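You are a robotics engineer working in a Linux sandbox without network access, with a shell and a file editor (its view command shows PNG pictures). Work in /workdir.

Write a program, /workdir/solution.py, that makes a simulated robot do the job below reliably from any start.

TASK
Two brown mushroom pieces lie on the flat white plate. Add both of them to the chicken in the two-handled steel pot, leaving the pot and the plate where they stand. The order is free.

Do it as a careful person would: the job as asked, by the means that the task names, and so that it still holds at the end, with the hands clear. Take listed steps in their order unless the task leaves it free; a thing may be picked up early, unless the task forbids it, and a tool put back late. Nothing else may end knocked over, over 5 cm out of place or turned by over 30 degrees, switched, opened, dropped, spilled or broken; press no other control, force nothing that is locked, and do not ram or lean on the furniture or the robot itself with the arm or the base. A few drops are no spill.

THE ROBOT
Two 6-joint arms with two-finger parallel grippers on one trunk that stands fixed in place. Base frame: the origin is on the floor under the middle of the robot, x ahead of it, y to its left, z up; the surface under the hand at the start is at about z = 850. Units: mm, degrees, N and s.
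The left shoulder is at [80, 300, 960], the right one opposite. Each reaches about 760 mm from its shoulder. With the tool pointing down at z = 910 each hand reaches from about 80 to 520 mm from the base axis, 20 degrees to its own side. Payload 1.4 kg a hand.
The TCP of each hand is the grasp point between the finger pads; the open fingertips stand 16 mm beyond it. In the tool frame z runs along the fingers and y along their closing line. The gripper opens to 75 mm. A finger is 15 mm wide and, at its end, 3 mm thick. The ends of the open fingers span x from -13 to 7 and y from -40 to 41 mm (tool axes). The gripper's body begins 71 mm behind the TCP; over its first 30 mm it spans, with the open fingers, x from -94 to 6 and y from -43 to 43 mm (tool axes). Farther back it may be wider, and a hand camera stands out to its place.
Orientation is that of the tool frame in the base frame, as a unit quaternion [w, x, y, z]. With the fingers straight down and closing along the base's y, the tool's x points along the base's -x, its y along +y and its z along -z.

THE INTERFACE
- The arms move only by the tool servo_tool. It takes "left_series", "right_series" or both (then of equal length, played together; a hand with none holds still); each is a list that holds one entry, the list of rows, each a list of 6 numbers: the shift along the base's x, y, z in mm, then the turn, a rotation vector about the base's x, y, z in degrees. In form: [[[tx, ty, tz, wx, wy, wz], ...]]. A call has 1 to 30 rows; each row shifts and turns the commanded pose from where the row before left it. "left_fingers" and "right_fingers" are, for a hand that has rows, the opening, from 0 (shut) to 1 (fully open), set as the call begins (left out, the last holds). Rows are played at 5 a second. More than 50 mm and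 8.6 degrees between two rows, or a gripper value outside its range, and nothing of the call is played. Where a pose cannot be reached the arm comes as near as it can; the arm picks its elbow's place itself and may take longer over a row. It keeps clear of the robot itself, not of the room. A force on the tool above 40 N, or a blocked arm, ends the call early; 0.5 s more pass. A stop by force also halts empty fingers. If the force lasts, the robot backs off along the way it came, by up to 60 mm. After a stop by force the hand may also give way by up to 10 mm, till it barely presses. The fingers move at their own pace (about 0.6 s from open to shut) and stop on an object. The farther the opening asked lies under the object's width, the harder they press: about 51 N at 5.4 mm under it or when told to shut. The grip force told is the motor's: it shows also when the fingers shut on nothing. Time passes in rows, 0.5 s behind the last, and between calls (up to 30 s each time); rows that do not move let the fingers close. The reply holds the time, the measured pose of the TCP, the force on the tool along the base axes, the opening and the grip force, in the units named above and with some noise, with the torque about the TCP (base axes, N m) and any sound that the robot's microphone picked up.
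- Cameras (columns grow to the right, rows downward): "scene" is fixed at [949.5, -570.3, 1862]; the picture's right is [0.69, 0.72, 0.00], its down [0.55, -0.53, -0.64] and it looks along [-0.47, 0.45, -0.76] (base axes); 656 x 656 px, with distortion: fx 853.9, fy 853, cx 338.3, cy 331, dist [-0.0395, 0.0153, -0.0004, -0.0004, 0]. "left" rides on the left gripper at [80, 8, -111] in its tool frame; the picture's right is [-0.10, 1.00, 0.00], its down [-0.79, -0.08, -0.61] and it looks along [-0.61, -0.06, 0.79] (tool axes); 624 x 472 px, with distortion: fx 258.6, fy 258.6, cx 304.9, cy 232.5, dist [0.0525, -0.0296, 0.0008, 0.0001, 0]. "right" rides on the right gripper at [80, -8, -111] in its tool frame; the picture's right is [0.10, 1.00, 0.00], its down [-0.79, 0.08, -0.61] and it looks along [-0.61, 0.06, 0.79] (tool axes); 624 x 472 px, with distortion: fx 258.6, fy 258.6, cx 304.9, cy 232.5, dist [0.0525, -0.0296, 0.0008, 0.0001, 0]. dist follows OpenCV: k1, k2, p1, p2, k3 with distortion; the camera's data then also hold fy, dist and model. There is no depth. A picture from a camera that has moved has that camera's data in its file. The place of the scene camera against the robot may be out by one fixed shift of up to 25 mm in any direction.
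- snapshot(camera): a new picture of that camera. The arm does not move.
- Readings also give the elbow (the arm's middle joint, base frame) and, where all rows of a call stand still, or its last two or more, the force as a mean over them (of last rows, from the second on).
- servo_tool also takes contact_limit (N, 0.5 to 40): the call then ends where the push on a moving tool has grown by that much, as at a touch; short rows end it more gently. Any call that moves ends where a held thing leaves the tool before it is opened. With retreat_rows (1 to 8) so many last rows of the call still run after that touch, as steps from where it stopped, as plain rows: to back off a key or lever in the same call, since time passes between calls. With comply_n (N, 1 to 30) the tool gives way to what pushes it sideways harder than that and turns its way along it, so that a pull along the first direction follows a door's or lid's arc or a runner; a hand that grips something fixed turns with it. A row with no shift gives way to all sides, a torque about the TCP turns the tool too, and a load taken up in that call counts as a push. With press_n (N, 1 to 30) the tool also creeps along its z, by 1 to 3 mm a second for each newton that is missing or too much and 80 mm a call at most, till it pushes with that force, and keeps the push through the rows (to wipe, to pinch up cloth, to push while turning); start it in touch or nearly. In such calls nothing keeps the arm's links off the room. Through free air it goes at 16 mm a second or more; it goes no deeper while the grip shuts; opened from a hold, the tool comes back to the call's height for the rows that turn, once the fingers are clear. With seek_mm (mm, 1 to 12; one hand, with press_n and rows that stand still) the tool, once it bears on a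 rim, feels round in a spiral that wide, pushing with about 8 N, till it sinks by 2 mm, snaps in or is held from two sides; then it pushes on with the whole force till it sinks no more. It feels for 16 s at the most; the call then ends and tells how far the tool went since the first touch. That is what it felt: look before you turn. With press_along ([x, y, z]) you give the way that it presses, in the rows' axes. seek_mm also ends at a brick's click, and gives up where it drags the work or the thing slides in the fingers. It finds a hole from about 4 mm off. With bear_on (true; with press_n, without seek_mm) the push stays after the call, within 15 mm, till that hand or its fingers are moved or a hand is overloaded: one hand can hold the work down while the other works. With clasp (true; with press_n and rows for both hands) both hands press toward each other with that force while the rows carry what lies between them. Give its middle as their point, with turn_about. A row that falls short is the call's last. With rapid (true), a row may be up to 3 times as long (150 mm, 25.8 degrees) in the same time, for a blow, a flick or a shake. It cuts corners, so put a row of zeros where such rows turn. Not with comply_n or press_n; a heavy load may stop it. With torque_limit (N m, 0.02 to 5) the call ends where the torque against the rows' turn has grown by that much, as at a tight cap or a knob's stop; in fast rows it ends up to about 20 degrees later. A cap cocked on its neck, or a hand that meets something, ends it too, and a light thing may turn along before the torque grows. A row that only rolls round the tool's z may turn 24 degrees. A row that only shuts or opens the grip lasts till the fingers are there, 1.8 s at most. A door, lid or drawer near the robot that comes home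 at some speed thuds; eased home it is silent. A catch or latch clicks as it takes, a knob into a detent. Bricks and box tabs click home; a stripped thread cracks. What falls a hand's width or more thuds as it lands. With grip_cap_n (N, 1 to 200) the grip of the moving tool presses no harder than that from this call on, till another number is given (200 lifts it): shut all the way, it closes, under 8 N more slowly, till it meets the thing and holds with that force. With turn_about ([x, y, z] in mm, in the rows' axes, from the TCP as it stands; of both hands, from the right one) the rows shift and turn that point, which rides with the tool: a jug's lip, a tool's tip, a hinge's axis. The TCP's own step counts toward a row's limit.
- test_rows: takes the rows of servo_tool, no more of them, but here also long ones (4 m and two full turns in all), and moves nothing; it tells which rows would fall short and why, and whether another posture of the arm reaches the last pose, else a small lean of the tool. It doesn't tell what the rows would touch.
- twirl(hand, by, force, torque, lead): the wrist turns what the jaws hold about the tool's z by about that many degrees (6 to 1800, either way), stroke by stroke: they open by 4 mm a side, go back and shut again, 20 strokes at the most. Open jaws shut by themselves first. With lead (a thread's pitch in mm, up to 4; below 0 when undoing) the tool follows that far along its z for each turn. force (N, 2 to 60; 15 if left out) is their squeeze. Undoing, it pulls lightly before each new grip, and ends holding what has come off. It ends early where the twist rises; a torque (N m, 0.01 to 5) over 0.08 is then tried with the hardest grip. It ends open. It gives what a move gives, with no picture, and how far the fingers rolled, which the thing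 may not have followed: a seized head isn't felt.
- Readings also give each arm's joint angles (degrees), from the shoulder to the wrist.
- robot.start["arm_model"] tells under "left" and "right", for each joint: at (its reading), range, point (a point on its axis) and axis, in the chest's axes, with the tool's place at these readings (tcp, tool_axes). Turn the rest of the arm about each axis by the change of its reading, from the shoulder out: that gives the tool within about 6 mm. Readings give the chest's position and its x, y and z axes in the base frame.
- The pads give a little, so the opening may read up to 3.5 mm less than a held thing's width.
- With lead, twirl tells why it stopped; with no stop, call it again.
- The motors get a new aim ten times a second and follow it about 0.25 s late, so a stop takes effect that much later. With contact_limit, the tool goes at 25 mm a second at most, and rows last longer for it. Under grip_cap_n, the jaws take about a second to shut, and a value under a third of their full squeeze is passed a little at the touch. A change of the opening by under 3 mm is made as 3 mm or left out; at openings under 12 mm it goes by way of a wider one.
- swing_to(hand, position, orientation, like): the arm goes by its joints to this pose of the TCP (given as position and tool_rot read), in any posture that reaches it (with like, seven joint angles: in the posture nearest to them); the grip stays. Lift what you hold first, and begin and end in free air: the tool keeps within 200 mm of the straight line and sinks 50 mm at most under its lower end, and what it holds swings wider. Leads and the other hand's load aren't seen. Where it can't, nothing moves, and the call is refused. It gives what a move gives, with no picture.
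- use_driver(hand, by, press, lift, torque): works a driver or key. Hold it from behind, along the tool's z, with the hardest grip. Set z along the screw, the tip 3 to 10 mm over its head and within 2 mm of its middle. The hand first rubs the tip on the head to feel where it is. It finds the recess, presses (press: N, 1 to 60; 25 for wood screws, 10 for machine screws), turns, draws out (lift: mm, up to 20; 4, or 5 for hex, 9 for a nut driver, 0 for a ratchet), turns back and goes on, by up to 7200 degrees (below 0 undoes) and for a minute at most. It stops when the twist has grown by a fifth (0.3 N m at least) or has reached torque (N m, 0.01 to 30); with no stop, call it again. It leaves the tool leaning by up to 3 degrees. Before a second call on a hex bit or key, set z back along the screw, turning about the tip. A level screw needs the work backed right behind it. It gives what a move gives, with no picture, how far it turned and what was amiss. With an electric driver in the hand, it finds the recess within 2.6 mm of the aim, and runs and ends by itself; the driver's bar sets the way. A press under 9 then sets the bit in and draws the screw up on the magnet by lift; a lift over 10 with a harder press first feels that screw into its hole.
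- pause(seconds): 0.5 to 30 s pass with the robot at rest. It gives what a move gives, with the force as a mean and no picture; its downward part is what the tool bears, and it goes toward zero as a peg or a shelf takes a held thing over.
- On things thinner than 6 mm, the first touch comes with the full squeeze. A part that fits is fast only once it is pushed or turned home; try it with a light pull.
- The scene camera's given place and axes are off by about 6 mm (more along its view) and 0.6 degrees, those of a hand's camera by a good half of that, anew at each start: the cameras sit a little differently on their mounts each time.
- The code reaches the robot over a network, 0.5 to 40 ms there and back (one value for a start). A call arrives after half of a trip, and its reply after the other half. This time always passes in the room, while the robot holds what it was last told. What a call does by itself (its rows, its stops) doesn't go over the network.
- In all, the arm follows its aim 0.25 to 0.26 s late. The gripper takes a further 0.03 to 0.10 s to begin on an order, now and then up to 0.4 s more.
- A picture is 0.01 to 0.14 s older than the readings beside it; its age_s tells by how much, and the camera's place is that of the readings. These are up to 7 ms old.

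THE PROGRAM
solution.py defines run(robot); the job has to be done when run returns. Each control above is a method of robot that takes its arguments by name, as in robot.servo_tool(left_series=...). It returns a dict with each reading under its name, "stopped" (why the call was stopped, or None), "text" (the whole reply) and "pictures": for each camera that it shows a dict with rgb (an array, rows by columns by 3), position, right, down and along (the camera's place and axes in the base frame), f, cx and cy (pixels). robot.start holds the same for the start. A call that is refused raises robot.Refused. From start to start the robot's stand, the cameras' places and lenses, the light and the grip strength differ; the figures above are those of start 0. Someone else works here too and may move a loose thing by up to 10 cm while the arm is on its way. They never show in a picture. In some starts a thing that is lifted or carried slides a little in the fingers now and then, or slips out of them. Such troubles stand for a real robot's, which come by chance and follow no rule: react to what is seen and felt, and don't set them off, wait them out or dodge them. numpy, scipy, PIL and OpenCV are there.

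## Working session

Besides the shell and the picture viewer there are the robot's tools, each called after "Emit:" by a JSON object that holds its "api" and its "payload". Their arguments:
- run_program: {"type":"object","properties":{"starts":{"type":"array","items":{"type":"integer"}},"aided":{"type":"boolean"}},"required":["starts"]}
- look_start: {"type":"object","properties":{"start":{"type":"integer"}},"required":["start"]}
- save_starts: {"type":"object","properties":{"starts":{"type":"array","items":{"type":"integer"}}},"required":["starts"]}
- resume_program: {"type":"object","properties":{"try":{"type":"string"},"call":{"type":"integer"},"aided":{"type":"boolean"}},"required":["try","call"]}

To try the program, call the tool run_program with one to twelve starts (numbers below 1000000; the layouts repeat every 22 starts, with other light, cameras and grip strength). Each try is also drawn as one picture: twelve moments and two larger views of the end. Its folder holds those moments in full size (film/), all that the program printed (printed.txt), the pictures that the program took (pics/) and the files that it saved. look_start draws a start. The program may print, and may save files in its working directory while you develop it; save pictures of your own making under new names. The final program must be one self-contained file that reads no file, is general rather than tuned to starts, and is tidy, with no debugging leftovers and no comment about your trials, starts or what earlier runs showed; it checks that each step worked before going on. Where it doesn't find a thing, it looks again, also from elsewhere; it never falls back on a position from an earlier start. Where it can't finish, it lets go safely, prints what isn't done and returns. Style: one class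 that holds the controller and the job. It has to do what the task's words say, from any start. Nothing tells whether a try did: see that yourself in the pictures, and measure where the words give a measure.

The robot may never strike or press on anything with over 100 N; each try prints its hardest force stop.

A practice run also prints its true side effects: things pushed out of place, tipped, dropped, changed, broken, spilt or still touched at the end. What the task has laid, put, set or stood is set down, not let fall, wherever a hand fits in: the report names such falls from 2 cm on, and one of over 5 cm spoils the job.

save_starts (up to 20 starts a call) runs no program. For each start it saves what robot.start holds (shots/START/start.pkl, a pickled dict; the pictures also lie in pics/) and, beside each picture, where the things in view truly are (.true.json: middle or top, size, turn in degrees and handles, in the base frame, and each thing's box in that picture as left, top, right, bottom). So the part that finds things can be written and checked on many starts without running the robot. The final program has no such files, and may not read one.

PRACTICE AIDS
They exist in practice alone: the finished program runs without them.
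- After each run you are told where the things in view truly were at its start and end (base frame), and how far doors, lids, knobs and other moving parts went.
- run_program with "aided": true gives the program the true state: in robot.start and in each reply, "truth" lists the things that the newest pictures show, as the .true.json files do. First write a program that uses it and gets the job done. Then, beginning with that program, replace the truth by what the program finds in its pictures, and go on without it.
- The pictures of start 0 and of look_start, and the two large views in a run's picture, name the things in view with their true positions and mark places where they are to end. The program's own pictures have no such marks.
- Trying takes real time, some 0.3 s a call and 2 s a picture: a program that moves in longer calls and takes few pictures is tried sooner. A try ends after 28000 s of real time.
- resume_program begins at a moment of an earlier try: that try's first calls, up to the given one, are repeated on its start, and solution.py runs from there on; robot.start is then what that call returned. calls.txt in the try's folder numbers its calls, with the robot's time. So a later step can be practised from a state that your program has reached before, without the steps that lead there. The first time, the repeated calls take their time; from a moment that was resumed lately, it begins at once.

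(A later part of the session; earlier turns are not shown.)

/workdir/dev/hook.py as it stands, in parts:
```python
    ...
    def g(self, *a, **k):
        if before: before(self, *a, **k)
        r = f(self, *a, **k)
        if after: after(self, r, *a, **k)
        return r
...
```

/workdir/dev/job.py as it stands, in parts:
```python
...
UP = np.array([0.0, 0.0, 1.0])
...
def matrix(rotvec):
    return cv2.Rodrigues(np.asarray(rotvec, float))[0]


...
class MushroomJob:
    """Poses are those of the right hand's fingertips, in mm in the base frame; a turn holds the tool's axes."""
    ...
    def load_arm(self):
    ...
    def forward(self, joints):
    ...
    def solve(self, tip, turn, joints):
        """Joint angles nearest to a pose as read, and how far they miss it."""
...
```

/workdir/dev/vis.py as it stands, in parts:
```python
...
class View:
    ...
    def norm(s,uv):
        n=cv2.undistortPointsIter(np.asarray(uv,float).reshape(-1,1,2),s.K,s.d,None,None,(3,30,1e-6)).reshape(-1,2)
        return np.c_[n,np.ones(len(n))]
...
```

```bash
cd /workdir; cat > dev/ba.py <<'E'
import sys,pickle,glob,numpy as np
sys.path.insert(0,'/workdir/dev'); import job as J
from job import matrix,unit,UP
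from scipy.optimize import least_squares
np.set_printoptions(precision=1,suppress=True,linewidth=220)
def load(): return [pickle.load(open(f,'rb')) for f in sorted(glob.glob('/workdir/dev/cache/*.pkl'))]
def place(c,v):
    v.tip,v.turn=v.read_tip+v.error[:3],matrix(v.error[3:])@v.read_turn
    v.place,v.axes=v.tip+v.turn@c.mount,v.turn@c.mount_axes
def skew(a): return np.array([[0,-a[2],a[1]],[a[2],0,-a[0]],[-a[1],a[0],0]])
def adjust(c,views,pairs,spread,extra=None,tols=np.r_[np.geomspace(0.02,0.002,7),0.002,0.002],floor=0.004):
    prior=np.linalg.inv(spread); n=len(views)
    for v in views: place(c,v)
    for tol in tols:
        e=np.concatenate([v.error for v in views]); N,g=prior.copy(),prior@e; cost=0; inl=0
        for i,j,ra,rb in pairs:
            a,b=views[i],views[j]
            ra,rb,L=ra@a.axes.T,rb@b.axes.T,np.linalg.norm(b.place-a.place); base=(b.place-a.place)/L
            sa,sb,pl=np.cross(base,ra),np.cross(base,rb),np.cross(ra,rb)
            sc=np.sqrt((sa**2+sb**2).sum(1)+1e-3); gap=pl@base; bs=(pl-gap[:,None]*base)/L
            Jm=np.c_[-bs,np.cross(sb,ra)-np.cross(a.place-a.tip,bs),bs,np.cross(rb,sa)+np.cross(b.place-b.tip,bs)]/sc[:,None]
            gap=gap/sc; W=Jm.T/(1+(gap/tol)**2)**2/max(tol,floor)**2
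            ix=np.r_[6*i:6*i+6,6*j:6*j+6]; N[np.ix_(ix,ix)]+=W@Jm; g[ix]+=W@gap; inl+=(np.abs(gap)<0.002).sum()
        if extra: extra(N,g,tol)
        for v,x in zip(views,(e-np.linalg.solve(N,g)).reshape(n,6)): v.error=x; place(c,v)
    return inl,N
def anchors(c,views):
    def f(N,g,tol):
        for i,v in enumerate(views):
            ix=np.s_[6*i:6*i+6]
            def add(res,sig,rob):
                r=res(v.error); Jm=np.array([(res(v.error+h*u)-r)/h for h,u in zip([.01]*3+[1e-4]*3,np.eye(6))]).T
                w=1/(1+(r/rob)**2)/sig**2; N[ix,ix]+=Jm.T*w@Jm; g[ix]+=Jm.T*w@r
            def cam(e):
                t=matrix(e[3:])@v.read_turn; return v.read_tip+e[:3]+t@c.mount,t@c.mount_axes
            if i<c.pinches[0]:
                ps=sorted([p for p in v.pieces if p[1][1]>c.pot[1]+140 and abs(p[1][0]-c.ms[0,0])<70],key=lambda p:-p[1][1])
                if len(ps)==2:
                    for (ray,_),m in zip(ps,c.ms):
                        def res(e):
                            p,a=cam(e); d=a@ray; return (m-p)-d*((m-p)@d)
                        add(res,1.5,300*tol+3)
            if v.rim is not None:
                def res(e):
                    p,a=cam(e); d=v.rim[::4]@a.T; pts=p+d*((c.pot[2]-3-p[2])/np.minimum(d[:,2:],-1e-3))
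                    return np.linalg.norm((pts-c.pot)[:,:2],axis=1)-95.7
                add(res,6,300*tol+1)
    return f
def tri(c,views,k):
    A=np.zeros((3,3)); b=np.zeros(3)
    for v in views:
        for ray,pt in v.pieces:
            d=v.axes@ray; m=c.ms[k]
            ps=sorted([p for p in v.pieces if p[1][1]>c.pot[1]+140 and abs(p[1][0]-c.ms[0,0])<70],key=lambda p:-p[1][1])
            if len(ps)==2 and ps[k][0] is ray:
                W=(np.eye(3)-np.outer(d,d))/(0.5+0.005*np.linalg.norm(m-v.place))**2; A+=W; b+=W@v.place
    return np.linalg.solve(A+1e-9*np.eye(3),b)
def rimfit(c,views):
    vs=[v for v in views if v.rim is not None]
    def mis(x):
        return np.concatenate([np.linalg.norm((v.place+(v.rim@v.axes.T)*((x[2]-v.place[2])/np.minimum((v.rim@v.axes.T)[:,2:],-1e-3)))[:,:2]-x[:2],axis=1)-x[3] for v in vs])
    f=least_squares(mis,np.r_[c.pot,96],loss='soft_l1'); return f.x-np.r_[c.pot-[0,0,3],95.7],np.median(np.abs(f.fun))
E
cat > /tmp/c.py <<'E'
import sys; sys.path.insert(0,'/workdir/dev')
from ba import *
out=[]
for c in load():
    n=min(len(c.views),c.pinches[0]+13); views=c.views[:n]; pairs=[p for p in c.pairs if p[1]<n]
    sp=np.kron(np.eye(n),np.diag([15**2]*3+[0.05**2]*3))+np.kron(np.ones((n,n)),np.diag([15**2]*3+[0.05**2]*3))
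    for v in views: place(c,v)
    i0,_=adjust(c,views,pairs,np.eye(6*n)*1e-12+0*sp,tols=[]) if 0 else (0,0)
    inl,N=adjust(c,views,pairs,sp,anchors(c,views),tols=np.r_[np.geomspace(0.03,0.002,14),[0.002]*4],floor=0.002)
    print('==',c.n,'inl',inl,'of',sum(len(p[2]) for p in pairs),tri(c,views[:c.pinches[0]],0)-c.ms[0],tri(c,views[:c.pinches[0]],1)-c.ms[1],rimfit(c,views))
    sd=np.sqrt(np.diag(np.linalg.inv(N))).reshape(n,6)
    if c.n in (9,12,8,5,13):
      for v,s in zip(views[:c.pinches[0]+2],sd): print('   q',np.degrees(v.q),'err',v.error[:3],np.degrees(v.error[3:]),'hand',v.turn.T@v.error[:3],np.degrees(v.turn.T@v.error[3:]),'sd',s[:3].max().round(1))
    out.append((c,views,np.linalg.inv(N)))
pickle.dump(out,open('/tmp/anch.pkl','wb'))
E
timeout 560 python3 /tmp/c.py
```

```text
== 1 inl 5905 of 7897 [-0.7 -0.1 -0.6] [ 0.9 -0.1  0.4] (array([-0.9, -0.1,  0.7, -0.2]), np.float64(0.5669208682239102))
== 2 inl 4350 of 6431 [-0.2  1.4 -1.3] [ 1.   0.4 -0.3] (array([-1. ,  0.1,  0.5, -0.1]), np.float64(0.6154100138377814))
== 3 inl 5343 of 7054 [-0.3  2.  -1.7] [ 0.9 -0.1  0.1] (array([-0.8, -0.3,  0.7, -0.4]), np.float64(0.531681362956121))
== 5 inl 5325 of 7207 [-0.6  0.5 -0.9] [1.2 0.3 0.1] (array([-0.9, -0.1,  0.8, -0.3]), np.float64(0.5438400383377484))
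   q [14.9 18.5 73.5 60.9 89.9  0.4] err [ 3.2 -0.2  2.7] [-2.4 -1.9  5.9] hand [-3.8 -1.4 -1. ] [-0.2 -1.2 -6.5] sd 1.0
   q [ 19.3  27.1  52.6  72.5  91.1 -22.4] err [5.4 2.2 3.9] [-2.3 -2.1  5.7] hand [-6.3 -3.1 -0.5] [ 0.4 -1.3 -6.3] sd 1.0
   q [ 19.5  29.5  51.5  69.6  91.5 -46.5] err [5.3 5.1 4.7] [-2.5 -2.2  5.5] hand [-7.3 -4.7 -0.7] [ 1.  -1.  -6.3] sd 1.0
   q [ 20.7  28.6  58.   65.7  91.8 -70.2] err [5.8 7.5 4.1] [-2.4 -2.3  5.6] hand [-6.9 -7.6  0.2] [ 1.4 -0.4 -6.3] sd 1.0
   q [17.6 31.8 46.2 74.1 90.1  0.8] err [3.4 2.  2.5] [-2.4 -2.   6.1] hand [-4.7  0.4 -0.3] [-0.3 -1.2 -6.8] sd 0.9
   q [13.7 34.  42.7 75.5 88.3 41.3] err [ 0.   1.1 -0.8] [-2.4 -2.4  6.3] hand [0.7 0.8 0.9] [-1.3 -0.9 -6.9] sd 0.9
   q [18.2 30.4 49.1 73.6 89.6 16.1] err [3.3 0.  1.3] [-2.2 -2.1  5.8] hand [-3.5 -0.4  0.4] [-0.6 -1.2 -6.4] sd 0.9
   q [46.4 50.6 20.  79.3 89.2  4.1] err [ 7.3  7.1 -0.4] [-1.5 -3.7  5.8] hand [-8.4 -0.9  5.6] [ 0.2 -1.3 -6.9] sd 1.9
   q [ 38.   38.3  54.1  63.   76.9 -18.8] err [ 6.3 12.  -3. ] [-0.4 -4.1  5.8] hand [-10.4  -1.    9.1] [ 0.7 -1.3 -7. ] sd 1.2
   q [ 39.1  41.3  58.2  53.2  77.5 -16.6] err [8.2 7.8 2.5] [-0.6 -3.8  5.8] hand [-10.3  -4.2   3.2] [ 0.2 -1.1 -6.8] sd 1.1
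   q [ 40.8  46.7  58.7  47.   78.7 -14.8] err [8.2 8.  0.8] [-1.1 -3.   6. ] hand [-9.7 -4.1  4.7] [-0.3 -0.3 -6.8] sd 1.2
   q [ 19.9  54.9  21.4  72.2  79.8 -13.9] err [4.9 2.6 1.9] [-2.3 -3.4  5.7] hand [-5.5 -1.5  1.5] [ 0.2 -1.2 -6.9] sd 0.5
   q [ 19.8  58.6  24.8  68.9  79.7 -13.9] err [4.8 3.  3.2] [-2.  -3.3  5.9] hand [-6.4 -1.1  0.2] [ 0.2 -1.2 -6.9] sd 0.5
== 6 inl 4641 of 6727 [-1.1 -1.7  0.9] [ 0.6 -0.6  1.2] (array([-0.4,  0.1,  0.3,  0. ]), np.float64(0.5851553280443369))
== 10 inl 30858 of 37916 [-0.6  0.8 -0.7] [ 0.7 -0.2 -0.2] (array([-0.6, -0.1,  0.5, -0.2]), np.float64(0.46500384171081066))
== 12 inl 6138 of 8586 [-0.4  0.8 -0.6] [ 0.5 -1.   0.6] (array([-0. ,  0.2, -0. ,  0.1]), np.float64(0.5107802408346487))
   q [20.   6.2 88.3 58.9 89.6  0.1] err [-0.2 -5.5 -8.3] [ 0.5  4.  -4.9] hand [ 4.7 -5.6  6.8] [0.6 3.5 5.3] sd 1.1
   q [ 24.2  32.5  44.7  74.1  91.2 -22.4] err [ -1.8  -6.6 -11.1] [ 0.6  4.  -4.9] hand [ 9.8 -2.4  8.3] [-0.9  3.4  5.2] sd 0.7
   q [ 24.5  36.6  41.2  73.5  91.9 -48.3] err [ -3.2  -7.9 -13.4] [ 0.6  4.1 -4.8] hand [12.   3.6  9.7] [-2.5  2.7  5.2] sd 0.7
   q [ 25.7  34.2  48.1  69.6  92.  -71.8] err [ -3.   -9.7 -15.6] [ 0.5  4.2 -4.8] hand [11.6  8.9 11.7] [-3.5  1.4  5.2] sd 0.7
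   q [23.4 38.4 35.5 77.8 92.1  0.2] err [ -2.   -4.4 -12. ] [ 0.3  3.9 -4.5] hand [ 8.  -3.6  9.6] [0.6 3.6 4.7] sd 0.6
   q [19.  40.  33.9 76.8 88.9 36.1] err [ -1.3  -2.7 -12.4] [ 0.4  4.1 -4.5] hand [ 4.  -6.4 10.2] [2.7 2.6 4.8] sd 0.7
   q [23.7 31.3 48.3 71.1 90.2  9.4] err [  0.5  -6.3 -11.1] [ 0.4  4.1 -4.9] hand [ 5.  -7.3  9.2] [1.3 3.4 5.2] sd 0.7
   q [51.4 48.6 20.  80.1 89.1 -3.9] err [  1.9 -16.3 -16.4] [-0.7  3.4 -4.9] hand [ 17.7 -12.1   8.8] [0.5 2.6 5.4] sd 1.5
   q [ 41.8  46.6  43.5  63.8  63.6 -42.6] err [ -4.4 -12.6 -14.6] [-2.2  5.1 -4.6] hand [19.   2.2  5.1] [-1.4  2.2  6.8] sd 1.0
   q [ 44.8  48.   47.   53.8  65.3 -39.8] err [ -0.8 -13.9 -15.5] [-2.   5.  -4.8] hand [20.4 -0.7  4.1] [-1.   2.3  6.8] sd 1.2
   q [54.2 50.2 20.  78.6 90.3 -4.9] err [  2.9 -16.3 -17.9] [-1.3  3.4 -4.7] hand [ 18.6 -11.8  10.6] [0.4 3.1 5.1] sd 1.6
   q [ 41.3  47.2  40.8  67.3  62.4 -47.2] err [ -4.4 -12.8 -15. ] [-2.3  5.2 -4.6] hand [19.2  3.3  5.4] [-1.6  2.   6.9] sd 1.0
   q [ 46.6  47.7  46.5  55.2  70.1 -39.1] err [ -0.6 -14.9 -15.7] [-1.9  4.7 -5. ] hand [21.  -0.6  4.9] [-1.   2.4  6.6] sd 1.2
   q [ 48.6  55.7  42.   52.5  71.2 -37. ] err [  0.1 -13.6 -16.3] [-1.9  4.3 -5.1] hand [20.2 -1.4  6.6] [-0.7  2.3  6.5] sd 1.9
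   q [ 22.9  33.4  56.8  53.5  76.4 -23.2] err [ -3.2  -4.6 -13.1] [ 0.4  5.5 -4.2] hand [12.  -1.2  7.6] [-1.   3.5  5.9] sd 0.5
   q [ 22.9  33.2  69.3  43.3  77.9 -23.3] err [ -3.5  -4.8 -12.6] [ 0.2  5.4 -4.4] hand [11.7 -1.1  7.5] [-1.   3.7  5.9] sd 0.5
== 13 inl 5996 of 7967 [-0.4  0.4 -0.6] [ 0.9 -0.3  0.2] (array([-0. ,  0.1, -0. ,  0.1]), np.float64(0.5476607091973378))
   q [ 3.6 24.1 64.8 63.2 89.9 -0.2] err [-0.7 -0.8  2.7] [ 1.6 -0.7 -1.3] hand [-0.7 -0.7 -2.8] [-0.8 -0.8  1.9] sd 1.0
   q [ 15.2  24.7  57.8  70.3  91.  -22.2] err [-0.5  0.8  2. ] [ 1.8 -0.4 -1.4] hand [-0.9  0.6 -1.9] [-0.4 -1.   1.9] sd 0.9
   q [ 16.7  26.4  57.2  67.5  93.9 -47.7] err [-0.9  0.9  2. ] [ 1.7 -0.3 -1.3] hand [-1.   0.4 -2.1] [-0. -1.  2.] sd 0.9
   q [ 17.7  24.6  63.5  63.9  94.  -71.9] err [-0.6  1.3  0.2] [ 1.9 -0.3 -1.5] hand [-1.3  0.5 -0.4] [ 0.4 -1.   2.2] sd 0.8
   q [15.  27.8 52.4 71.6 93.3 -0.3] err [-0.1  2.6  1.5] [ 1.7 -0.5 -1. ] hand [-1.2  2.5 -1.1] [-0.9 -0.9  1.6] sd 0.8
   q [10.6 30.1 49.4 72.5 90.8 36.5] err [0.2 1.1 1.7] [ 1.6 -0.8 -1. ] hand [-0.3  1.5 -1.3] [-1.2 -0.4  1.6] sd 0.9
   q [15.7 26.3 55.4 71.5 92.4 12.4] err [0.1 0.5 1.7] [ 1.8 -0.6 -1.3] hand [-0.9  0.6 -1.4] [-1.  -0.7  1.9] sd 0.9
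   q [44.8 45.4 28.8 79.8 90.8 -0.9] err [-0.5  3.5  0.8] [ 1.2  0.1 -1.9] hand [-2.2  2.9  0.2] [ 0.  -0.7  2.1] sd 1.3
   q [ 34.4  45.   42.9  70.7  67.4 -43. ] err [-2.3  4.4 -0.6] [ 0.8  0.4 -1.2] hand [-3.   3.   2.7] [ 0.1 -0.8  1.3] sd 1.1
   q [ 36.9  48.6  44.5  62.1  67.4 -40.3] err [-0.9  0.6  1.7] [ 0.9  0.7 -1.2] hand [-1.4  1.  -1.1] [ 0.  -0.8  1.5] sd 1.1
   q [ 39.5  52.1  49.8  51.4  69.6 -36.8] err [-0.9  1.1  1.2] [ 0.9  0.7 -1.2] hand [-1.4  1.  -0.5] [-0.  -0.7  1.5] sd 1.2
   q [ 15.6  53.8  20.   75.4  80.9 -18.6] err [0.4 3.3 1.6] [ 1.6  0.  -0.9] hand [-2.8  2.5 -0.2] [-0.6 -0.9  1.5] sd 0.5
   q [ 15.6  48.3  46.5  58.5  81.8 -18.3] err [-0.8  2.4  0.8] [ 1.5  0.  -1.1] hand [-1.   2.4 -0.4] [-0.5 -0.8  1.6] sd 0.5
== 15 inl 7422 of 10166 [-0.5  2.2 -1.6] [ 1.1  0.4 -0.7] (array([-0.7, -0.2,  0.5, -0.4]), np.float64(0.48346328297483865))
== 16 inl 6951 of 9375 [-0.3  0.6 -0.4] [ 0.3 -0.8  1.1] (array([-0.2, -0.1,  0.1, -0. ]), np.float64(0.6377790787258348))
== 17 inl 6533 of 8351 [-0.3  1.5 -0.8] [ 0.7 -1.1  0.6] (array([ 0.7,  0.5, -0.7,  0.5]), np.float64(0.5348196048782086))
== 18 inl 8426 of 10471 [-0.   2.4 -2. ] [ 0.8 -0.2  0.1] (array([-0.5,  0. ,  0.4, -0.1]), np.float64(0.5309794313267275))
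== 19 inl 8255 of 10360 [-0.4  1.  -0.7] [ 1.   0.  -0.3] (array([-0.6, -0.1,  0.5, -0.2]), np.float64(0.503502019483193))
== 8 inl 5748 of 8117 [-0.3  0.9 -1.1] [0.9 0.2 0.2] (array([-0.3,  0.1,  0.1, -0. ]), np.float64(0.6977108986857843))
   q [19.  15.8 76.8 60.2 89.7  0.1] err [-1.2  5.7  6.4] [ 2.9 -3.6 -2.1] hand [-3.7  6.  -4.9] [-0.5 -4.4  2.6] sd 0.8
   q [ 20.   20.   63.1  68.7  91.2 -22.2] err [-2.7  6.3  6. ] [ 3.  -3.7 -2.2] hand [-5.   5.4 -5.4] [ 1.4 -4.2  2.8] sd 0.9
   q [ 20.5  23.3  61.1  67.5  92.3 -48.3] err [-4.   5.8  5.2] [ 3.1 -3.9 -2.3] hand [-5.7  3.7 -5.6] [ 3.2 -3.3  3. ] sd 0.9
   q [ 22.1  23.1  64.   66.2  93.2 -71.4] err [-4.6  5.1  5.8] [ 3.2 -3.8 -2.3] hand [-6.   1.3 -6.5] [ 4.2 -1.7  3. ] sd 1.1
   q [19.5 25.7 55.9 71.5 92.1  0.6] err [-2.1  7.9  5.5] [ 3.  -3.7 -1.8] hand [-3.   8.2 -4.6] [-0.7 -4.4  2.5] sd 0.8
   q [14.9 27.2 52.6 73.1 90.6 35.5] err [-0.1  5.   6.6] [ 2.8 -3.9 -1.6] hand [-0.6  6.6 -5. ] [-3.2 -3.2  2.3] sd 0.9
   q [20.  23.6 59.5 71.4 91.8 12. ] err [-0.4  6.1  5.8] [ 3.  -3.6 -2.1] hand [-2.8  6.7 -4.3] [-1.4 -4.2  2.7] sd 0.8
   q [46.6 49.  23.  80.9 89.2 -2. ] err [ 4.2 18.1 -0.7] [ 3.9 -1.8 -2.1] hand [-13.2   9.4   9.1] [-0.1 -4.1  2.4] sd 1.3
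   q [ 35.9  45.   39.4  71.4  63.6 -44.6] err [-2.8 17.7 -0.8] [ 2.7 -2.5 -2.1] hand [-13.3   4.6  11.2] [ 3.1 -2.8  0.3] sd 1.2
   q [46.5 50.2 23.7 78.2 90.3 -2.2] err [ 3.7 18.5  1.8] [ 3.3 -1.3 -1.8] hand [-14.6  10.    6.7] [-0.2 -3.3  2.2] sd 1.2
   q [ 36.8  45.4  43.5  66.6  66.4 -39. ] err [-3.3 18.  -0.7] [ 2.7 -2.5 -2.1] hand [-13.4   6.6  10.7] [ 2.8 -3.1  0.6] sd 1.2
   q [ 37.9  46.1  52.5  51.3  65.1 -35.9] err [-4.2 14.3  1.6] [ 2.6 -2.4 -2.3] hand [-11.1   7.    7.3] [ 3.  -3.   0.6] sd 1.2
   q [ 40.2  58.1  41.1  51.4  65.3 -32.8] err [-1.3 10.7  5. ] [ 2.6 -1.9 -2. ] hand [-11.    3.4   2.9] [ 2.3 -3.   0.6] sd 1.3
   q [ 21.4  55.2  20.   70.4  83.1 -17.6] err [ 9.8 13.6  6.2] [ 3.1 -2.6 -1.2] hand [-16.6   4.2   5. ] [ 0.3 -3.9  1.6] sd 0.5
   q [ 20.3  55.5  34.5  64.4  82.4 -19.4] err [ 7.1 12.   1.8] [ 2.7 -2.3 -1.5] hand [-12.3   4.8   4.9] [ 0.3 -3.5  1.7] sd 0.5
== 9 inl 8953 of 11561 [-0.5  1.  -1.1] [ 0.8 -0.7  0.5] (array([-0.2,  0.1,  0.1,  0. ]), np.float64(0.49815938628306355))
   q [19.5  4.9 89.8 58.  89.7  0.1] err [-1.  -4.7 -6.2] [0.5 3.4 0.9] hand [ 4.8 -4.3  4.5] [-1.8  3.1 -0.1] sd 1.0
   q [ 21.4  29.1  49.8  72.8  91.  -22.2] err [-0.5 -5.6 -9.1] [0.4 3.4 0.9] hand [ 7.7 -2.4  7.1] [-2.8  2.2 -0. ] sd 0.8
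   q [ 21.5  33.8  45.1  72.   91.4 -47.1] err [ -0.5  -5.4 -10. ] [0.4 3.4 0.9] hand [8.1 1.5 7.9] [-3.5  0.7 -0. ] sd 0.7
   q [ 23.1  30.9  54.3  66.7  92.5 -70.4] err [ -0.2  -5.6 -12.3] [0.6 3.6 0.9] hand [ 7.2  5.2 10.2] [-3.6 -1.   0. ] sd 0.7
   q [20.7 32.8 44.9 73.2 92.2  0.9] err [-1.4 -4.5 -8.9] [0.2 3.5 1.2] hand [ 6.5 -3.7  6.8] [-1.8  3.2 -0.4] sd 0.6
   q [16.2 32.7 47.1 69.8 89.7 39.1] err [-1.7 -4.6 -8.9] [0.5 3.7 1.2] hand [ 2.5 -7.4  6.4] [ 0.7  3.8 -0.3] sd 0.6
   q [20.8 27.3 54.6 68.  90.7 13.2] err [-0.4 -6.6 -8.9] [0.2 3.5 0.9] hand [ 4.9 -7.5  6.6] [-0.9  3.5 -0.1] sd 0.6
   q [47.4 27.6 56.3 66.8 90.9  0.8] err [  2. -10.  -9.] [-1.7  3.1  0.6] hand [ 9.2 -8.4  5.4] [-1.2  3.4 -0.1] sd 1.2
   q [ 43.3  47.9  38.1  67.6  69.2 -36.8] err [ -0.1  -9.7 -10.4] [-1.   2.7  0.7] hand [13.7 -1.1  3.7] [-2.6  1.2  0.8] sd 0.8
   q [52.8 49.7 20.  80.  91.6  0.7] err [  4.5 -11.8 -15. ] [-1.9  2.7  0.7] hand [ 12.7 -10.7  10.5] [-1.2  3.2 -0.1] sd 1.1
   q [ 43.4  43.4  46.4  62.2  69.  -36. ] err [ -0.3  -9.2 -10.6] [-1.1  2.8  0.8] hand [13.5 -0.8  3.9] [-2.6  1.4  0.9] sd 0.8
   q [ 46.2  47.7  48.5  53.7  70.2 -33.2] err [  3.1 -12.2 -10.9] [-1.3  2.7  0.6] hand [15.9 -4.3  2.4] [-2.4  1.6  0.9] sd 0.7
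   q [54.4 48.9 22.8 78.2 92.9  1.3] err [  3.7 -12.8 -10.8] [-2.7  3.   0.8] hand [ 12.  -10.5   6.3] [-1.1  3.9 -0.5] sd 1.2
   q [ 47.4  49.6  32.2  71.   76.7 -28.6] err [ -0.   -9.7 -11.6] [-1.5  2.7  0.8] hand [13.9 -1.8  5.7] [-2.5  1.9  0.4] sd 0.8
   q [ 48.3  54.6  34.5  63.   75.2 -31.8] err [  3.1 -13.3 -11.3] [-1.5  2.7  0.5] hand [16.8 -4.5  3.6] [-2.5  1.8  0.8] sd 0.8
   q [ 50.2  62.1  30.4  60.   76.  -31.2] err [  3.6 -14.4 -12.2] [-1.6  2.7  0.6] hand [18.1 -4.8  4.1] [-2.5  1.9  0.7] sd 1.2
   q [25.7 34.  54.5 57.6 92.3  0.3] err [-1.1 -5.7 -9.6] [-0.2  3.5  1.4] hand [ 7.9 -4.6  6.5] [-1.8  3.2 -0.5] sd 0.5
   q [25.6 34.4 65.1 47.3 93.5  0.8] err [-1.  -6.  -9.6] [-0.2  3.5  1.3] hand [ 7.8 -4.8  6.7] [-1.8  3.2 -0.6] sd 0.4
```

```bash
cd /workdir; cat > /tmp/d.py <<'E'
import sys; sys.path.insert(0,'/workdir/dev')
from ba import *
D=pickle.load(open('/tmp/anch.pkl','rb'))
print(D[0][0].pivots,D[0][0].hinges,np.degrees(D[0][0].zero))
def mountcols(c,v):
    t=v.read_turn
    return np.block([[t,-t@skew(-c.mount)*1.0],[0*t,t]])   # camera shift, camera turn about itself
R=[]
for c,views,C in D:
    n=len(views); e=np.concatenate([v.error for v in views])
    B=np.vstack([np.c_[v.jac,mountcols(c,v)] for v in views])
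    S=np.diag([0.05**2]*6+[2**2]*3+[0.006**2]*3)
    W=np.linalg.inv(C+np.kron(np.eye(n),np.diag([1]*3+[0.004**2]*3)))
    x=np.linalg.solve(B.T@W@B+np.linalg.inv(S),B.T@W@e); r=(e-B@x).reshape(n,6)
    print(c.n,'dq',np.degrees(x[:6]),'mount',x[6:9],np.degrees(x[9:]),'rms t',np.sqrt((r[:,:3]**2).mean()).round(2),'rms r',np.degrees(np.sqrt((r[:,3:]**2).mean())).round(2),'raw',np.sqrt((e.reshape(n,6)[:,:3]**2).mean()).round(1))
    R.append((c,views,r))
for c,views,r in R:
    if c.n in (8,12,10):
        print(c.n)
        for v,x in list(zip(views,r))[:24]: print('   q',np.degrees(v.q),x[:3],np.degrees(x[3:]),'dq',np.degrees(np.linalg.solve(v.jac,x)))
E
timeout 560 python3 /tmp/d.py
```

```text
[[  60.1 -299.9  919.1]
 [  80.1 -300.   960. ]
 [ 198.9 -300.6 1195.8]
 [ 441.1 -301.8 1125.2]
 [ 480.6 -302.  1051.2]
 [ 441.1 -301.6 1015.9]] [[ 0.  0.  1.]
 [ 0.  1.  0.]
 [ 0.  1.  0.]
 [ 0.  1.  0.]
 [-1.  0. -0.]
 [ 0.  0. -1.]] [-0.3 26.7 93.3 59.9 89.7 -0.3]
1 dq [ 0.4 -0.6  0.7 -0.9  1.1  3.4] mount [-1.2 -0.1  0.1] [-0.1  0.1  0.1] rms t 2.55 rms r 0.47 raw 3.2
2 dq [ 0.3 -1.7  2.3 -3.2 -0.2  3. ] mount [2.7 0.6 1.1] [-0.1 -0.5  0. ] rms t 2.6 rms r 0.49 raw 5.7
3 dq [ 0.2 -0.2 -0.1 -0.3  0.4 -0.5] mount [0.1 0.4 1.6] [ 0.1 -0.  -0. ] rms t 1.94 rms r 0.39 raw 2.2
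5 dq [ 0.3 -0.5 -0.4 -0.4 -0.4 -6.5] mount [-2.1 -0.4  4.6] [-0.2  0.2 -0.1] rms t 2.64 rms r 0.44 raw 5.3
6 dq [ 0.3  0.1  0.2 -1.5  0.2  4.1] mount [ 2.7  0.1 -1.3] [-0.  -0.9  0. ] rms t 2.92 rms r 0.67 raw 4.2
10 dq [-0.8  4.7 -6.   6.  -1.7  2.8] mount [-0.4 -0.8 -4.4] [0.3 0.1 0.1] rms t 3.39 rms r 0.49 raw 10.7
12 dq [-1.   2.8 -3.3  4.2  0.3  4.7] mount [1.  0.8 2.2] [ 0.2 -0.3  0. ] rms t 2.31 rms r 0.39 raw 10.1
13 dq [-0.  -0.2  0.3 -0.5 -0.4  1.7] mount [ 0.4 -1.1 -0.3] [-0.2 -0.2  0.1] rms t 1.21 rms r 0.28 raw 1.6
15 dq [ 0.7  1.9 -2.5  1.9  1.7 -7.1] mount [-0.9 -2.2 -1. ] [-0.2  0.5  0. ] rms t 3.01 rms r 0.58 raw 5.4
16 dq [ 0.6 -0.3  0.5 -0.6  1.1  1.3] mount [-0.7  0.2  1.8] [-0. -0.  0.] rms t 2.39 rms r 0.52 raw 3.7
17 dq [-0.1 -0.1  0.8 -0.3  0.1  7.2] mount [ 0.2  0.4 -2.4] [ 0.  -0.   0.1] rms t 2.43 rms r 0.39 raw 4.6
18 dq [ 0.5  0.2  0.3 -0.6  1.8  4.5] mount [ 0.2  0.8 -1.6] [ 0.4 -0.   0. ] rms t 1.21 rms r 0.23 raw 2.3
19 dq [-0.2  1.7 -2.4  2.2 -0.2 -4.1] mount [-0.3  0.6  0.8] [ 0.3  0.1 -0.1] rms t 1.69 rms r 0.27 raw 4.1
8 dq [ 0.4 -2.5  4.6 -5.7 -0.8  2.7] mount [ 0.8  0.1 -0.8] [ 0.  -0.2  0. ] rms t 4.2 rms r 0.58 raw 7.8
9 dq [-1.6  2.3 -2.1  3.  -2.7 -1.3] mount [-0.9  0.3 -2.3] [ 0.2  0.2 -0. ] rms t 1.54 rms r 0.28 raw 7.8
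10
   q [10.7 20.9 70.1 61.9 90.1  0.1] [ 1.9 -4.5 -4.1] [ 0.3 -0.7 -0.1] dq [-0.8 -0.8  2.3 -2.2 -0.4 -0.5]
   q [ 15.8  45.6  22.1  81.9  91.  -22.8] [-1.6  3.7 -0.9] [0.4 0.1 0.3] dq [ 0.3 -1.7  3.4 -1.8 -0.4  0.2]
   q [ 16.3  46.8  25.   79.2  91.4 -51. ] [-2.3  4.2 -1.7] [0.4 0.2 0.3] dq [ 0.4 -1.8  3.8 -2.  -0.4  0.2]
   q [ 17.4  46.   27.6  78.4  92.5 -74.5] [-2.   3.2 -2.7] [ 0.5 -0.   0.2] dq [ 0.3 -2.6  5.6 -3.1 -0.4  0.2]
   q [15.5 47.5 20.  81.4 92.2 -3.6] [ 4.1 -1.5  1.7] [ 0.4 -1.3  0.3] dq [-0.4 -4.   7.9 -5.3 -0.4 -0.5]
   q [11.4 47.5 20.  78.9 89.8 34.9] [-2.   6.1 -1.5] [0.2 0.2 0.7] dq [ 0.6 -1.6  3.5 -1.8 -0.2  0.1]
   q [16.3 45.5 25.2 80.1 92.5  8.7] [ 0.2  2.6 -0.8] [0.3 0.1 0.4] dq [ 0.1  0.2 -0.2 -0.  -0.4 -0. ]
   q [12.  18.9 73.5 59.5 91.9 -5.7] [ 0.8 -2.9 -4.5] [ 0.3 -0.6  0.2] dq [-0.5 -0.9  2.5 -2.2 -0.5 -0.6]
   q [ 15.6  46.   21.4  81.7  92.2 -28.8] [-2.3  3.8 -1.2] [0.4 0.2 0.4] dq [ 0.3 -2.4  4.8 -2.4 -0.4  0.2]
   q [ 16.2  48.   24.3  77.1  93.9 -53.1] [-2.5  4.7 -2.6] [0.6 0.1 0.3] dq [ 0.4 -2.9  6.1 -3.2 -0.5  0.4]
   q [ 16.8  46.3  26.9  76.6  93.6 -77.4] [-2.3  3.3  1. ] [ 0.7 -0.5  0.2] dq [ 0.2 -3.2  5.9 -3.4 -0.4  0.3]
   q [15.3 47.4 20.  78.6 93.1 -4.8] [-1.7  5.1 -1. ] [0.4 0.  0.7] dq [ 0.5 -2.7  5.5 -2.9 -0.4  0. ]
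   q [10.4 48.5 20.  76.1 89.8 33. ] [-1.7  7.3 -1.2] [0.3 0.2 0.7] dq [ 0.7 -0.6  1.4 -0.7 -0.3  0.1]
   q [15.1 46.7 23.5 79.6 92.5  7. ] [ 0.2  3.3 -1.1] [0.3 0.  0.4] dq [ 0.2  0.   0.2 -0.3 -0.3  0. ]
   q [11.6 19.2 73.1 59.3 90.5 -6.1] [ 1.2 -2.6 -5. ] [ 0.3 -0.7  0.2] dq [-0.5 -0.9  2.6 -2.4 -0.5 -0.6]
   q [ 14.8  44.4  24.4  81.5  90.7 -29.4] [-1.2  3.8 -1.3] [0.4 0.1 0.4] dq [ 0.3 -1.3  2.8 -1.5 -0.4  0.2]
   q [ 15.3  48.9  20.   79.5  92.1 -54.2] [-3.3  4.9 -2.4] [0.5 0.1 0.4] dq [ 0.5 -5.9 12.1 -6.2 -0.3  0.3]
   q [ 16.2  48.5  25.3  77.4  92.8 -77.6] [-3.4  5.5 -2.6] [0.5 0.1 0.3] dq [ 0.5 -3.2  6.8 -3.5 -0.3  0.4]
   q [14.9 47.1 20.  79.3 92.4 -7.4] [-1.2  3.7 -1.4] [ 0.3 -0.1  0.6] dq [ 0.3 -3.8  7.9 -4.3 -0.3 -0.1]
   q [10.2 47.8 20.  76.7 89.3 30.8] [-1.1  4.9 -1.3] [ 0.2 -0.   0.5] dq [ 0.5 -2.1  4.6 -2.5 -0.2  0.1]
   q [14.9 48.3 20.8 81.  92.   7.4] [-1.1  4.1 -1.2] [0.2 0.2 0.4] dq [ 0.4 -0.4  1.  -0.5 -0.3  0.1]
   q [11.  19.9 71.8 60.3 89.5 -6.3] [ 1.4 -2.2 -4.5] [ 0.2 -0.6  0.2] dq [-0.4 -0.8  2.3 -2.2 -0.4 -0.5]
   q [ 14.6  45.2  23.   81.8  89.7 -29.1] [-1.9  5.2 -1.2] [0.4 0.1 0.5] dq [ 0.5 -1.5  3.1 -1.6 -0.3  0.2]
   q [ 15.   49.1  20.   78.9  91.7 -54. ] [-3.   5.  -2.4] [0.5 0.1 0.3] dq [ 0.5 -5.7 11.8 -6.1 -0.4  0.4]
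12
   q [20.   6.2 88.3 58.9 89.6  0.1] [ 2.1 -2.  -2.7] [0.1 0.1 0.4] dq [-0.6  0.3  0.3 -0.5 -0.6 -0.9]
   q [ 24.2  32.5  44.7  74.1  91.2 -22.4] [3.2 0.7 1.8] [0.1 0.1 0.4] dq [-0.2  1.6 -3.2  1.6 -0.4 -0.4]
   q [ 24.5  36.6  41.2  73.5  91.9 -48.3] [2.6 1.8 1.7] [0.  0.3 0.4] dq [-0.   2.1 -4.1  2.2 -0.3 -0.3]
   q [ 25.7  34.2  48.1  69.6  92.  -71.8] [1.8 1.8 0.1] [-0.   0.2  0.3] dq [ 0.   1.2 -2.1  1.1 -0.2 -0.2]
   q [23.4 38.4 35.5 77.8 92.1  0.2] [2.4 2.3 1. ] [-0.1  0.2  0.8] dq [ 0.1  2.3 -4.3  2.2 -0.3 -0.6]
   q [19.  40.  33.9 76.8 88.9 36.1] [0.2 3.5 0.4] [-0.1  0.1  0.9] dq [ 0.3  1.4 -2.6  1.3 -0.2 -0.5]
   q [23.7 31.3 48.3 71.1 90.2  9.4] [ 3.  -0.6  0.5] [0.1 0.2 0.4] dq [-0.3  1.2 -2.1  1.  -0.5 -0.6]
   q [51.4 48.6 20.  80.1 89.1 -3.9] [ 3.2 -6.6 -0.7] [ 0.8 -0.4  0.3] dq [ -0.9 -13.5  27.  -14.4  -0.8  -0.9]
   q [ 41.8  46.6  43.5  63.8  63.6 -42.6] [-1.4 -1.6 -0.3] [ 0.2 -0.2  0.3] dq [-0.1 -1.2  2.3 -1.2 -0.2 -0.4]
   q [ 44.8  48.   47.   53.8  65.3 -39.8] [ 0.9 -3.   0.6] [ 0.3 -0.3  0. ] dq [-0.3 -1.2  2.1 -1.2 -0.1 -0.3]
   q [54.2 50.2 20.  78.6 90.3 -4.9] [ 3.8 -6.3 -2. ] [ 0.3 -0.2  0.5] dq [ -0.9 -10.2  20.7 -10.9  -0.7  -1.2]
   q [ 41.3  47.2  40.8  67.3  62.4 -47.2] [-1.2 -1.4 -0.6] [ 0.2 -0.2  0.3] dq [-0.1 -1.2  2.4 -1.3 -0.2 -0.4]
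   q [ 46.6  47.7  46.5  55.2  70.1 -39.1] [ 1.  -3.7  0.4] [ 0.3 -0.3 -0. ] dq [-0.4 -1.4  2.6 -1.4 -0.1 -0.3]
   q [ 48.6  55.7  42.   52.5  71.2 -37. ] [ 2.  -1.2  0.4] [ 0.4 -0.5 -0.1] dq [-0.2 -1.1  2.2 -1.7  0.1 -0.2]
   q [ 22.9  33.4  56.8  53.5  76.4 -23.2] [0.1 2.5 1.4] [-0.1  0.4  0.7] dq [ 0.2  1.1 -2.3  1.7 -0.3 -0.4]
   q [ 22.9  33.2  69.3  43.3  77.9 -23.3] [-0.3  2.3  1.3] [-0.2  0.5  0.6] dq [ 0.2  0.8 -1.8  1.6 -0.2 -0.4]
   q [ 22.6  35.2  49.6  59.   77.9 -24.1] [0.8 2.4 1.7] [-0.1  0.4  0.6] dq [ 0.1  1.5 -3.1  2.  -0.3 -0.4]
   q [ 23.   17.2  68.7  63.9  91.6 -27.1] [ 2.1  0.3 -1.4] [0.1 0.2 0.5] dq [-0.3  0.5 -0.4  0.1 -0.6 -0.5]
   q [ 23.6  17.7  67.3  62.8  92.4 -51.8] [ 1.5  0.5 -0.5] [0.1 0.2 0.4] dq [-0.2  0.5 -0.7  0.3 -0.4 -0.4]
   q [ 25.1  17.7  71.9  58.8  92.7 -75.3] [ 1.   0.4 -1.8] [0.1 0.3 0.3] dq [-0.2  0.3 -0.2  0.1 -0.4 -0.3]
   q [22.8 20.2 62.  65.9 92.2 -4. ] [ 1.8  1.3 -1.1] [0.1 0.1 0.8] dq [-0.1  0.5 -0.5  0.  -0.5 -0.7]
   q [17.3 21.  61.7 65.  89.1 33. ] [ 1.5  1.3 -1. ] [-0.  -0.1  0.8] dq [ 0.   0.4 -0.3 -0.2 -0.4 -0.7]
   q [23.  17.  68.1 63.8 91.8  8.8] [ 2.3 -1.2 -1.6] [0.1 0.1 0.5] dq [-0.4  0.4 -0.1 -0.2 -0.6 -0.7]
   q [49.8 31.5 51.6 67.8 91.7 -5. ] [ 2.7 -6.8 -0.7] [ 0.1 -0.1  0.5] dq [-0.9 -1.5  2.5 -1.2 -0.7 -1.2]
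8
   q [19.  15.8 76.8 60.2 89.7  0.1] [-3.8 -3.   7.3] [-0.1 -0.7 -0.3] dq [-0.1 -1.5  0.4  0.4  0.4  0.1]
   q [ 20.   20.   63.1  68.7  91.2 -22.2] [-6.3 -2.6  6. ] [-0.2 -0.9 -0.5] dq [ 0.2 -2.2  1.8 -0.4  0.8  0.4]
   q [ 20.5  23.3  61.1  67.5  92.3 -48.3] [-7.  -2.3  4.7] [-0.2 -1.1 -0.7] dq [ 0.4 -2.7  3.2 -1.4  0.9  0.7]
   q [ 22.1  23.1  64.   66.2  93.2 -71.4] [-6.7 -2.   5.1] [-0.2 -1.1 -0.6] dq [ 0.4 -2.5  2.8 -1.3  1.   0.7]
   q [19.5 25.7 55.9 71.5 92.1  0.6] [-7.  -1.9  4.3] [-0.1 -0.7 -0. ] dq [ 0.2 -2.6  3.  -1.1  0.4  0.1]
   q [14.9 27.2 52.6 73.1 90.6 35.5] [-6.8 -4.4  3.4] [ 0.1 -0.9  0.2] dq [-0.3 -3.3  4.4 -2.  -0.1 -0.5]
   q [20.  23.6 59.5 71.4 91.8 12. ] [-5.3 -3.6  5. ] [ 0.  -0.7 -0.3] dq [-0.1 -2.2  2.1 -0.6  0.3  0.1]
   q [46.6 49.  23.  80.9 89.2 -2. ] [ 1.7  4.  -6.5] [-0.1 -0.7 -0.4] dq [ 0.4 -2.4  6.4 -4.5  0.9  0.5]
   q [ 35.9  45.   39.4  71.4  63.6 -44.6] [-4.8  8.4 -5.6] [-0.3 -1.6 -0.5] dq [ 1.6 -3.5  7.8 -6.1  1.9  1.6]
   q [46.5 50.2 23.7 78.2 90.3 -2.2] [ 1.4  4.4 -4.1] [-0.7 -0.2 -0.1] dq [ 0.5  4.2 -7.1  3.3  0.8  0.2]
   q [ 36.8  45.4  43.5  66.6  66.4 -39. ] [-4.7  8.6 -5.3] [-0.4 -1.5 -0.5] dq [ 1.6 -2.4  5.6 -4.9  2.   1.5]
   q [ 37.9  46.1  52.5  51.3  65.1 -35.9] [-3.6  6.  -4. ] [-0.5 -1.7 -0.9] dq [ 1.4 -1.8  4.2 -4.   2.4  1.4]
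   q [ 40.2  58.1  41.1  51.4  65.3 -32.8] [-1.6  1.  -1.9] [-0.5 -1.2 -0.5] dq [ 0.6 -1.9  4.  -2.9  1.6  0.5]
   q [ 21.4  55.2  20.   70.4  83.1 -17.6] [ 2.5  2.2 -2. ] [-0.2 -0.3  0.3] dq [ 0.2  1.8 -3.   1.   0.2 -0.2]
   q [ 20.3  55.5  34.5  64.4  82.4 -19.4] [ 0.8  1.4 -3.4] [-0.2  0.1  0.2] dq [ 0.2  0.8 -0.8  0.2  0.1 -0.1]
   q [ 19.9  53.7  21.3  74.1  81.3 -20. ] [ 4.1  0.4 -6. ] [-0.2 -0.3  0.1] dq [-0.  -0.3  2.3 -2.1  0.1 -0.3]
   q [ 20.2  32.7  46.9  75.4  92.3 -23.9] [-5.8 -3.   1.6] [-0.1 -0.7 -0.4] dq [ 0.1 -3.2  4.9 -2.4  0.5  0.3]
   q [ 20.1  33.7  44.4  74.9  92.5 -49.8] [-5.6  0.7 -0.4] [-0.1 -1.  -0.3] dq [ 0.6 -3.7  6.6 -3.8  0.8  0.6]
   q [ 20.8  34.   47.9  72.7  92.9 -73.5] [-6.9 -1.5 -0.5] [-0.1 -1.2 -0.6] dq [ 0.4 -4.2  7.6 -4.4  1.   0.8]
   q [18.8 40.3 32.2 82.6 92.3 -1.7] [-0.7 -0.  -2.6] [-0.  -0.3  0.3] dq [ 0.1 -2.3  5.  -3.   0.  -0.3]
   q [15.1 37.8 36.4 79.4 91.2 36.2] [-1.5 -3.  -1.7] [ 0.2 -0.5  0.5] dq [-0.4 -2.7  5.4 -3.2 -0.5 -0.8]
   q [20.  33.5 45.1 76.5 92.2 12.2] [-3.8 -3.9  1.1] [ 0.  -0.6 -0.2] dq [-0.2 -2.8  4.4 -2.3  0.2 -0.1]
   q [43.1 39.8 37.6 78.7 89.9 -1. ] [-4.3  1.  -0.7] [-0.3 -0.7 -0.5] dq [ 0.8 -2.2  4.  -2.2  1.1  0.9]
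   q [ 51.4  46.6  34.7  79.4 110.3  39.6] [-4.6  1.3 -2.6] [ 0.2 -0.3 -0.2] dq [ 0.6 -2.5  5.2 -2.9  0.4  0.8]
```

```bash
cd /workdir; cat > dev/hyper.py <<'E'
import sys; sys.path.insert(0,'/workdir/dev')
from ba import *
from scipy.optimize import minimize
from scipy.linalg import block_diag
def comps(c,views):
    n=len(views); Jq=np.array([v.jac for v in views]); Q=np.array([v.q for v in views]); T=np.array([v.read_turn for v in views]); P=np.array([v.read_tip for v in views])
    out={}
    def add(name,B): B=B.reshape(6*n,-1); out[name]=B@B.T
    for j in range(6): add(f'q{j}',Jq[:,:,j]*np.radians(1))
    add('shift',np.tile(np.eye(6)[:,:3],(n,1,1)))
    add('handshift',np.concatenate([T,0*T],1))
    add('camturn',np.concatenate([T@skew(c.mount),T],1)*np.radians(1))
    add('handturn',np.concatenate([0*T,T],1)*np.radians(1))
    add('turn',np.tile(np.eye(6)[:,3:],(n,1,1))*np.radians(1))
    add('baseturn',np.array([np.vstack([-skew(p-c.pivots[0]),np.eye(3)]) for p in P])*np.radians(1))
    add('scale',np.c_[P-P.mean(0),0*P]*0.01)
    add('gainA',(Jq*(Q-c.zero)[:,None])[:,:,:3]*0.01); add('gainB',(Jq*(Q-c.zero)[:,None])[:,:,3:]*0.01)
    for nm,js in (('noiseA',[0,1,2]),('noiseB',[3,4,5])): out[nm]=block_diag(*[j[:,js]@j[:,js].T for j in Jq])*np.radians(0.1)**2
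    out['nt']=np.kron(np.eye(n),np.diag([1,1,1,0,0,0.])); out['nr']=np.kron(np.eye(n),np.diag([0,0,0,1,1,1.]))*np.radians(0.1)**2
    post=np.c_[P/200,T.reshape(n,9)/1.5]; near=np.exp(-0.5*((post[:,None]-post)**2).sum(2))
    out['gt']=np.kron(near,np.diag([1,1,1,0,0,0.])); out['gr']=np.kron(near,np.diag([0,0,0,1,1,1.]))*np.radians(1)**2
    # joint-space smooth
    nq=np.exp(-0.5*(((Q[:,None]-Q)/0.7)**2).sum(2))
    for nm,js in (('gqA',[0,1,2]),('gqB',[3,4,5])):
        B=Jq[:,:,js].reshape(6*n,-1)*np.radians(1); out[nm]=B@B.T*np.kron(nq,np.ones((6,6)))
    # pitch about the tip with counter-turns
    null=np.linalg.solve(c.j0,np.eye(6)[:,3:]); add('null',Jq@null*np.radians(1))
    return out
def fit(D,names,x0=None):
    K=[(comps(c,v),np.concatenate([w.error for w in v]),C) for c,v,C in D]
    def f(x):
        tot=0; g=np.zeros(len(x))
        for cs,e,C in K:
            S=C+sum(np.exp(2*a)*cs[k] for a,k in zip(x,names)); L=np.linalg.cholesky(S); Si=np.linalg.inv(S); al=Si@e
            tot+=0.5*e@al+np.log(np.diag(L)).sum(); M=Si-np.outer(al,al)
            g+=[np.exp(2*a)*(M*cs[k]).sum() for a,k in zip(x,names)]
        return tot,g
    r=minimize(f,np.zeros(len(names)),jac=True,method='L-BFGS-B',bounds=[(-4,4)]*len(names)); return r.fun,{k:round(float(np.exp(a)),2) for k,a in zip(names,r.x)}
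def prep(D):
    for c,v,C in D:
        j=J.MushroomJob.__new__(J.MushroomJob); j.state=pickle.load(open(f'/workdir/shots/{c.n}/start.pkl','rb')); j.load_arm(); c.j0=j.forward(j.zero)[2]
if __name__=='__main__':
    D=pickle.load(open('/tmp/anch.pkl','rb')); D=[(c,v[:30],C[:6*len(v[:30]),:6*len(v[:30])]) for c,v,C in D]; prep(D)
    q=[f'q{j}' for j in range(6)]
    for names in (['shift','turn','handturn','gt','gr','nt','nr'], q+['handshift','camturn','nt','nr','gt','gr'], q+['shift','handshift','camturn','nt','nr','gt','gr'],
                  ['null','handshift','camturn','nt','nr','gt','gr']+q, list(comps(*D[0][:2]))):
        print(fit(D,names),flush=True)
E
OMP_NUM_THREADS=2 timeout 560 python3 dev/hyper.py
```

```text
(np.float64(-4403.725516449471), {'shift': 4.05, 'turn': 1.55, 'handturn': 2.23, 'gt': 4.61, 'gr': 0.52, 'nt': 1.01, 'nr': 1.28})
(np.float64(-4596.384116082028), {'q0': 0.45, 'q1': 1.29, 'q2': 1.71, 'q3': 2.72, 'q4': 1.08, 'q5': 4.07, 'handshift': 0.02, 'camturn': 0.11, 'nt': 0.98, 'nr': 1.29, 'gt': 3.98, 'gr': 0.39})
(np.float64(-4614.204764745477), {'q0': 0.03, 'q1': 0.85, 'q2': 1.59, 'q3': 3.16, 'q4': 1.0, 'q5': 4.11, 'shift': 5.59, 'handshift': 0.04, 'camturn': 0.13, 'nt': 1.0, 'nr': 1.29, 'gt': 3.42, 'gr': 0.38})
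(np.float64(-4633.899223308401), {'null': 1.33, 'handshift': 0.04, 'camturn': 0.12, 'nt': 0.98, 'nr': 1.29, 'gt': 3.92, 'gr': 0.38, 'q0': 0.05, 'q1': 0.03, 'q2': 0.04, 'q3': 1.18, 'q4': 0.46, 'q5': 3.84})
(np.float64(-4710.566597681047), {'q0': 0.02, 'q1': 0.02, 'q2': 0.02, 'q3': 1.13, 'q4': 0.02, 'q5': 3.81, 'shift': 2.56, 'handshift': 0.02, 'camturn': 0.02, 'handturn': 0.17, 'turn': 0.36, 'baseturn': 0.02, 'scale': 0.02, 'gainA': 0.77, 'gainB': 0.51, 'noiseA': 0.62, 'noiseB': 0.02, 'nt': 0.87, 'nr': 1.04, 'gt': 2.95, 'gr': 0.28, 'gqA': 0.09, 'gqB': 0.1, 'null': 1.34})
```

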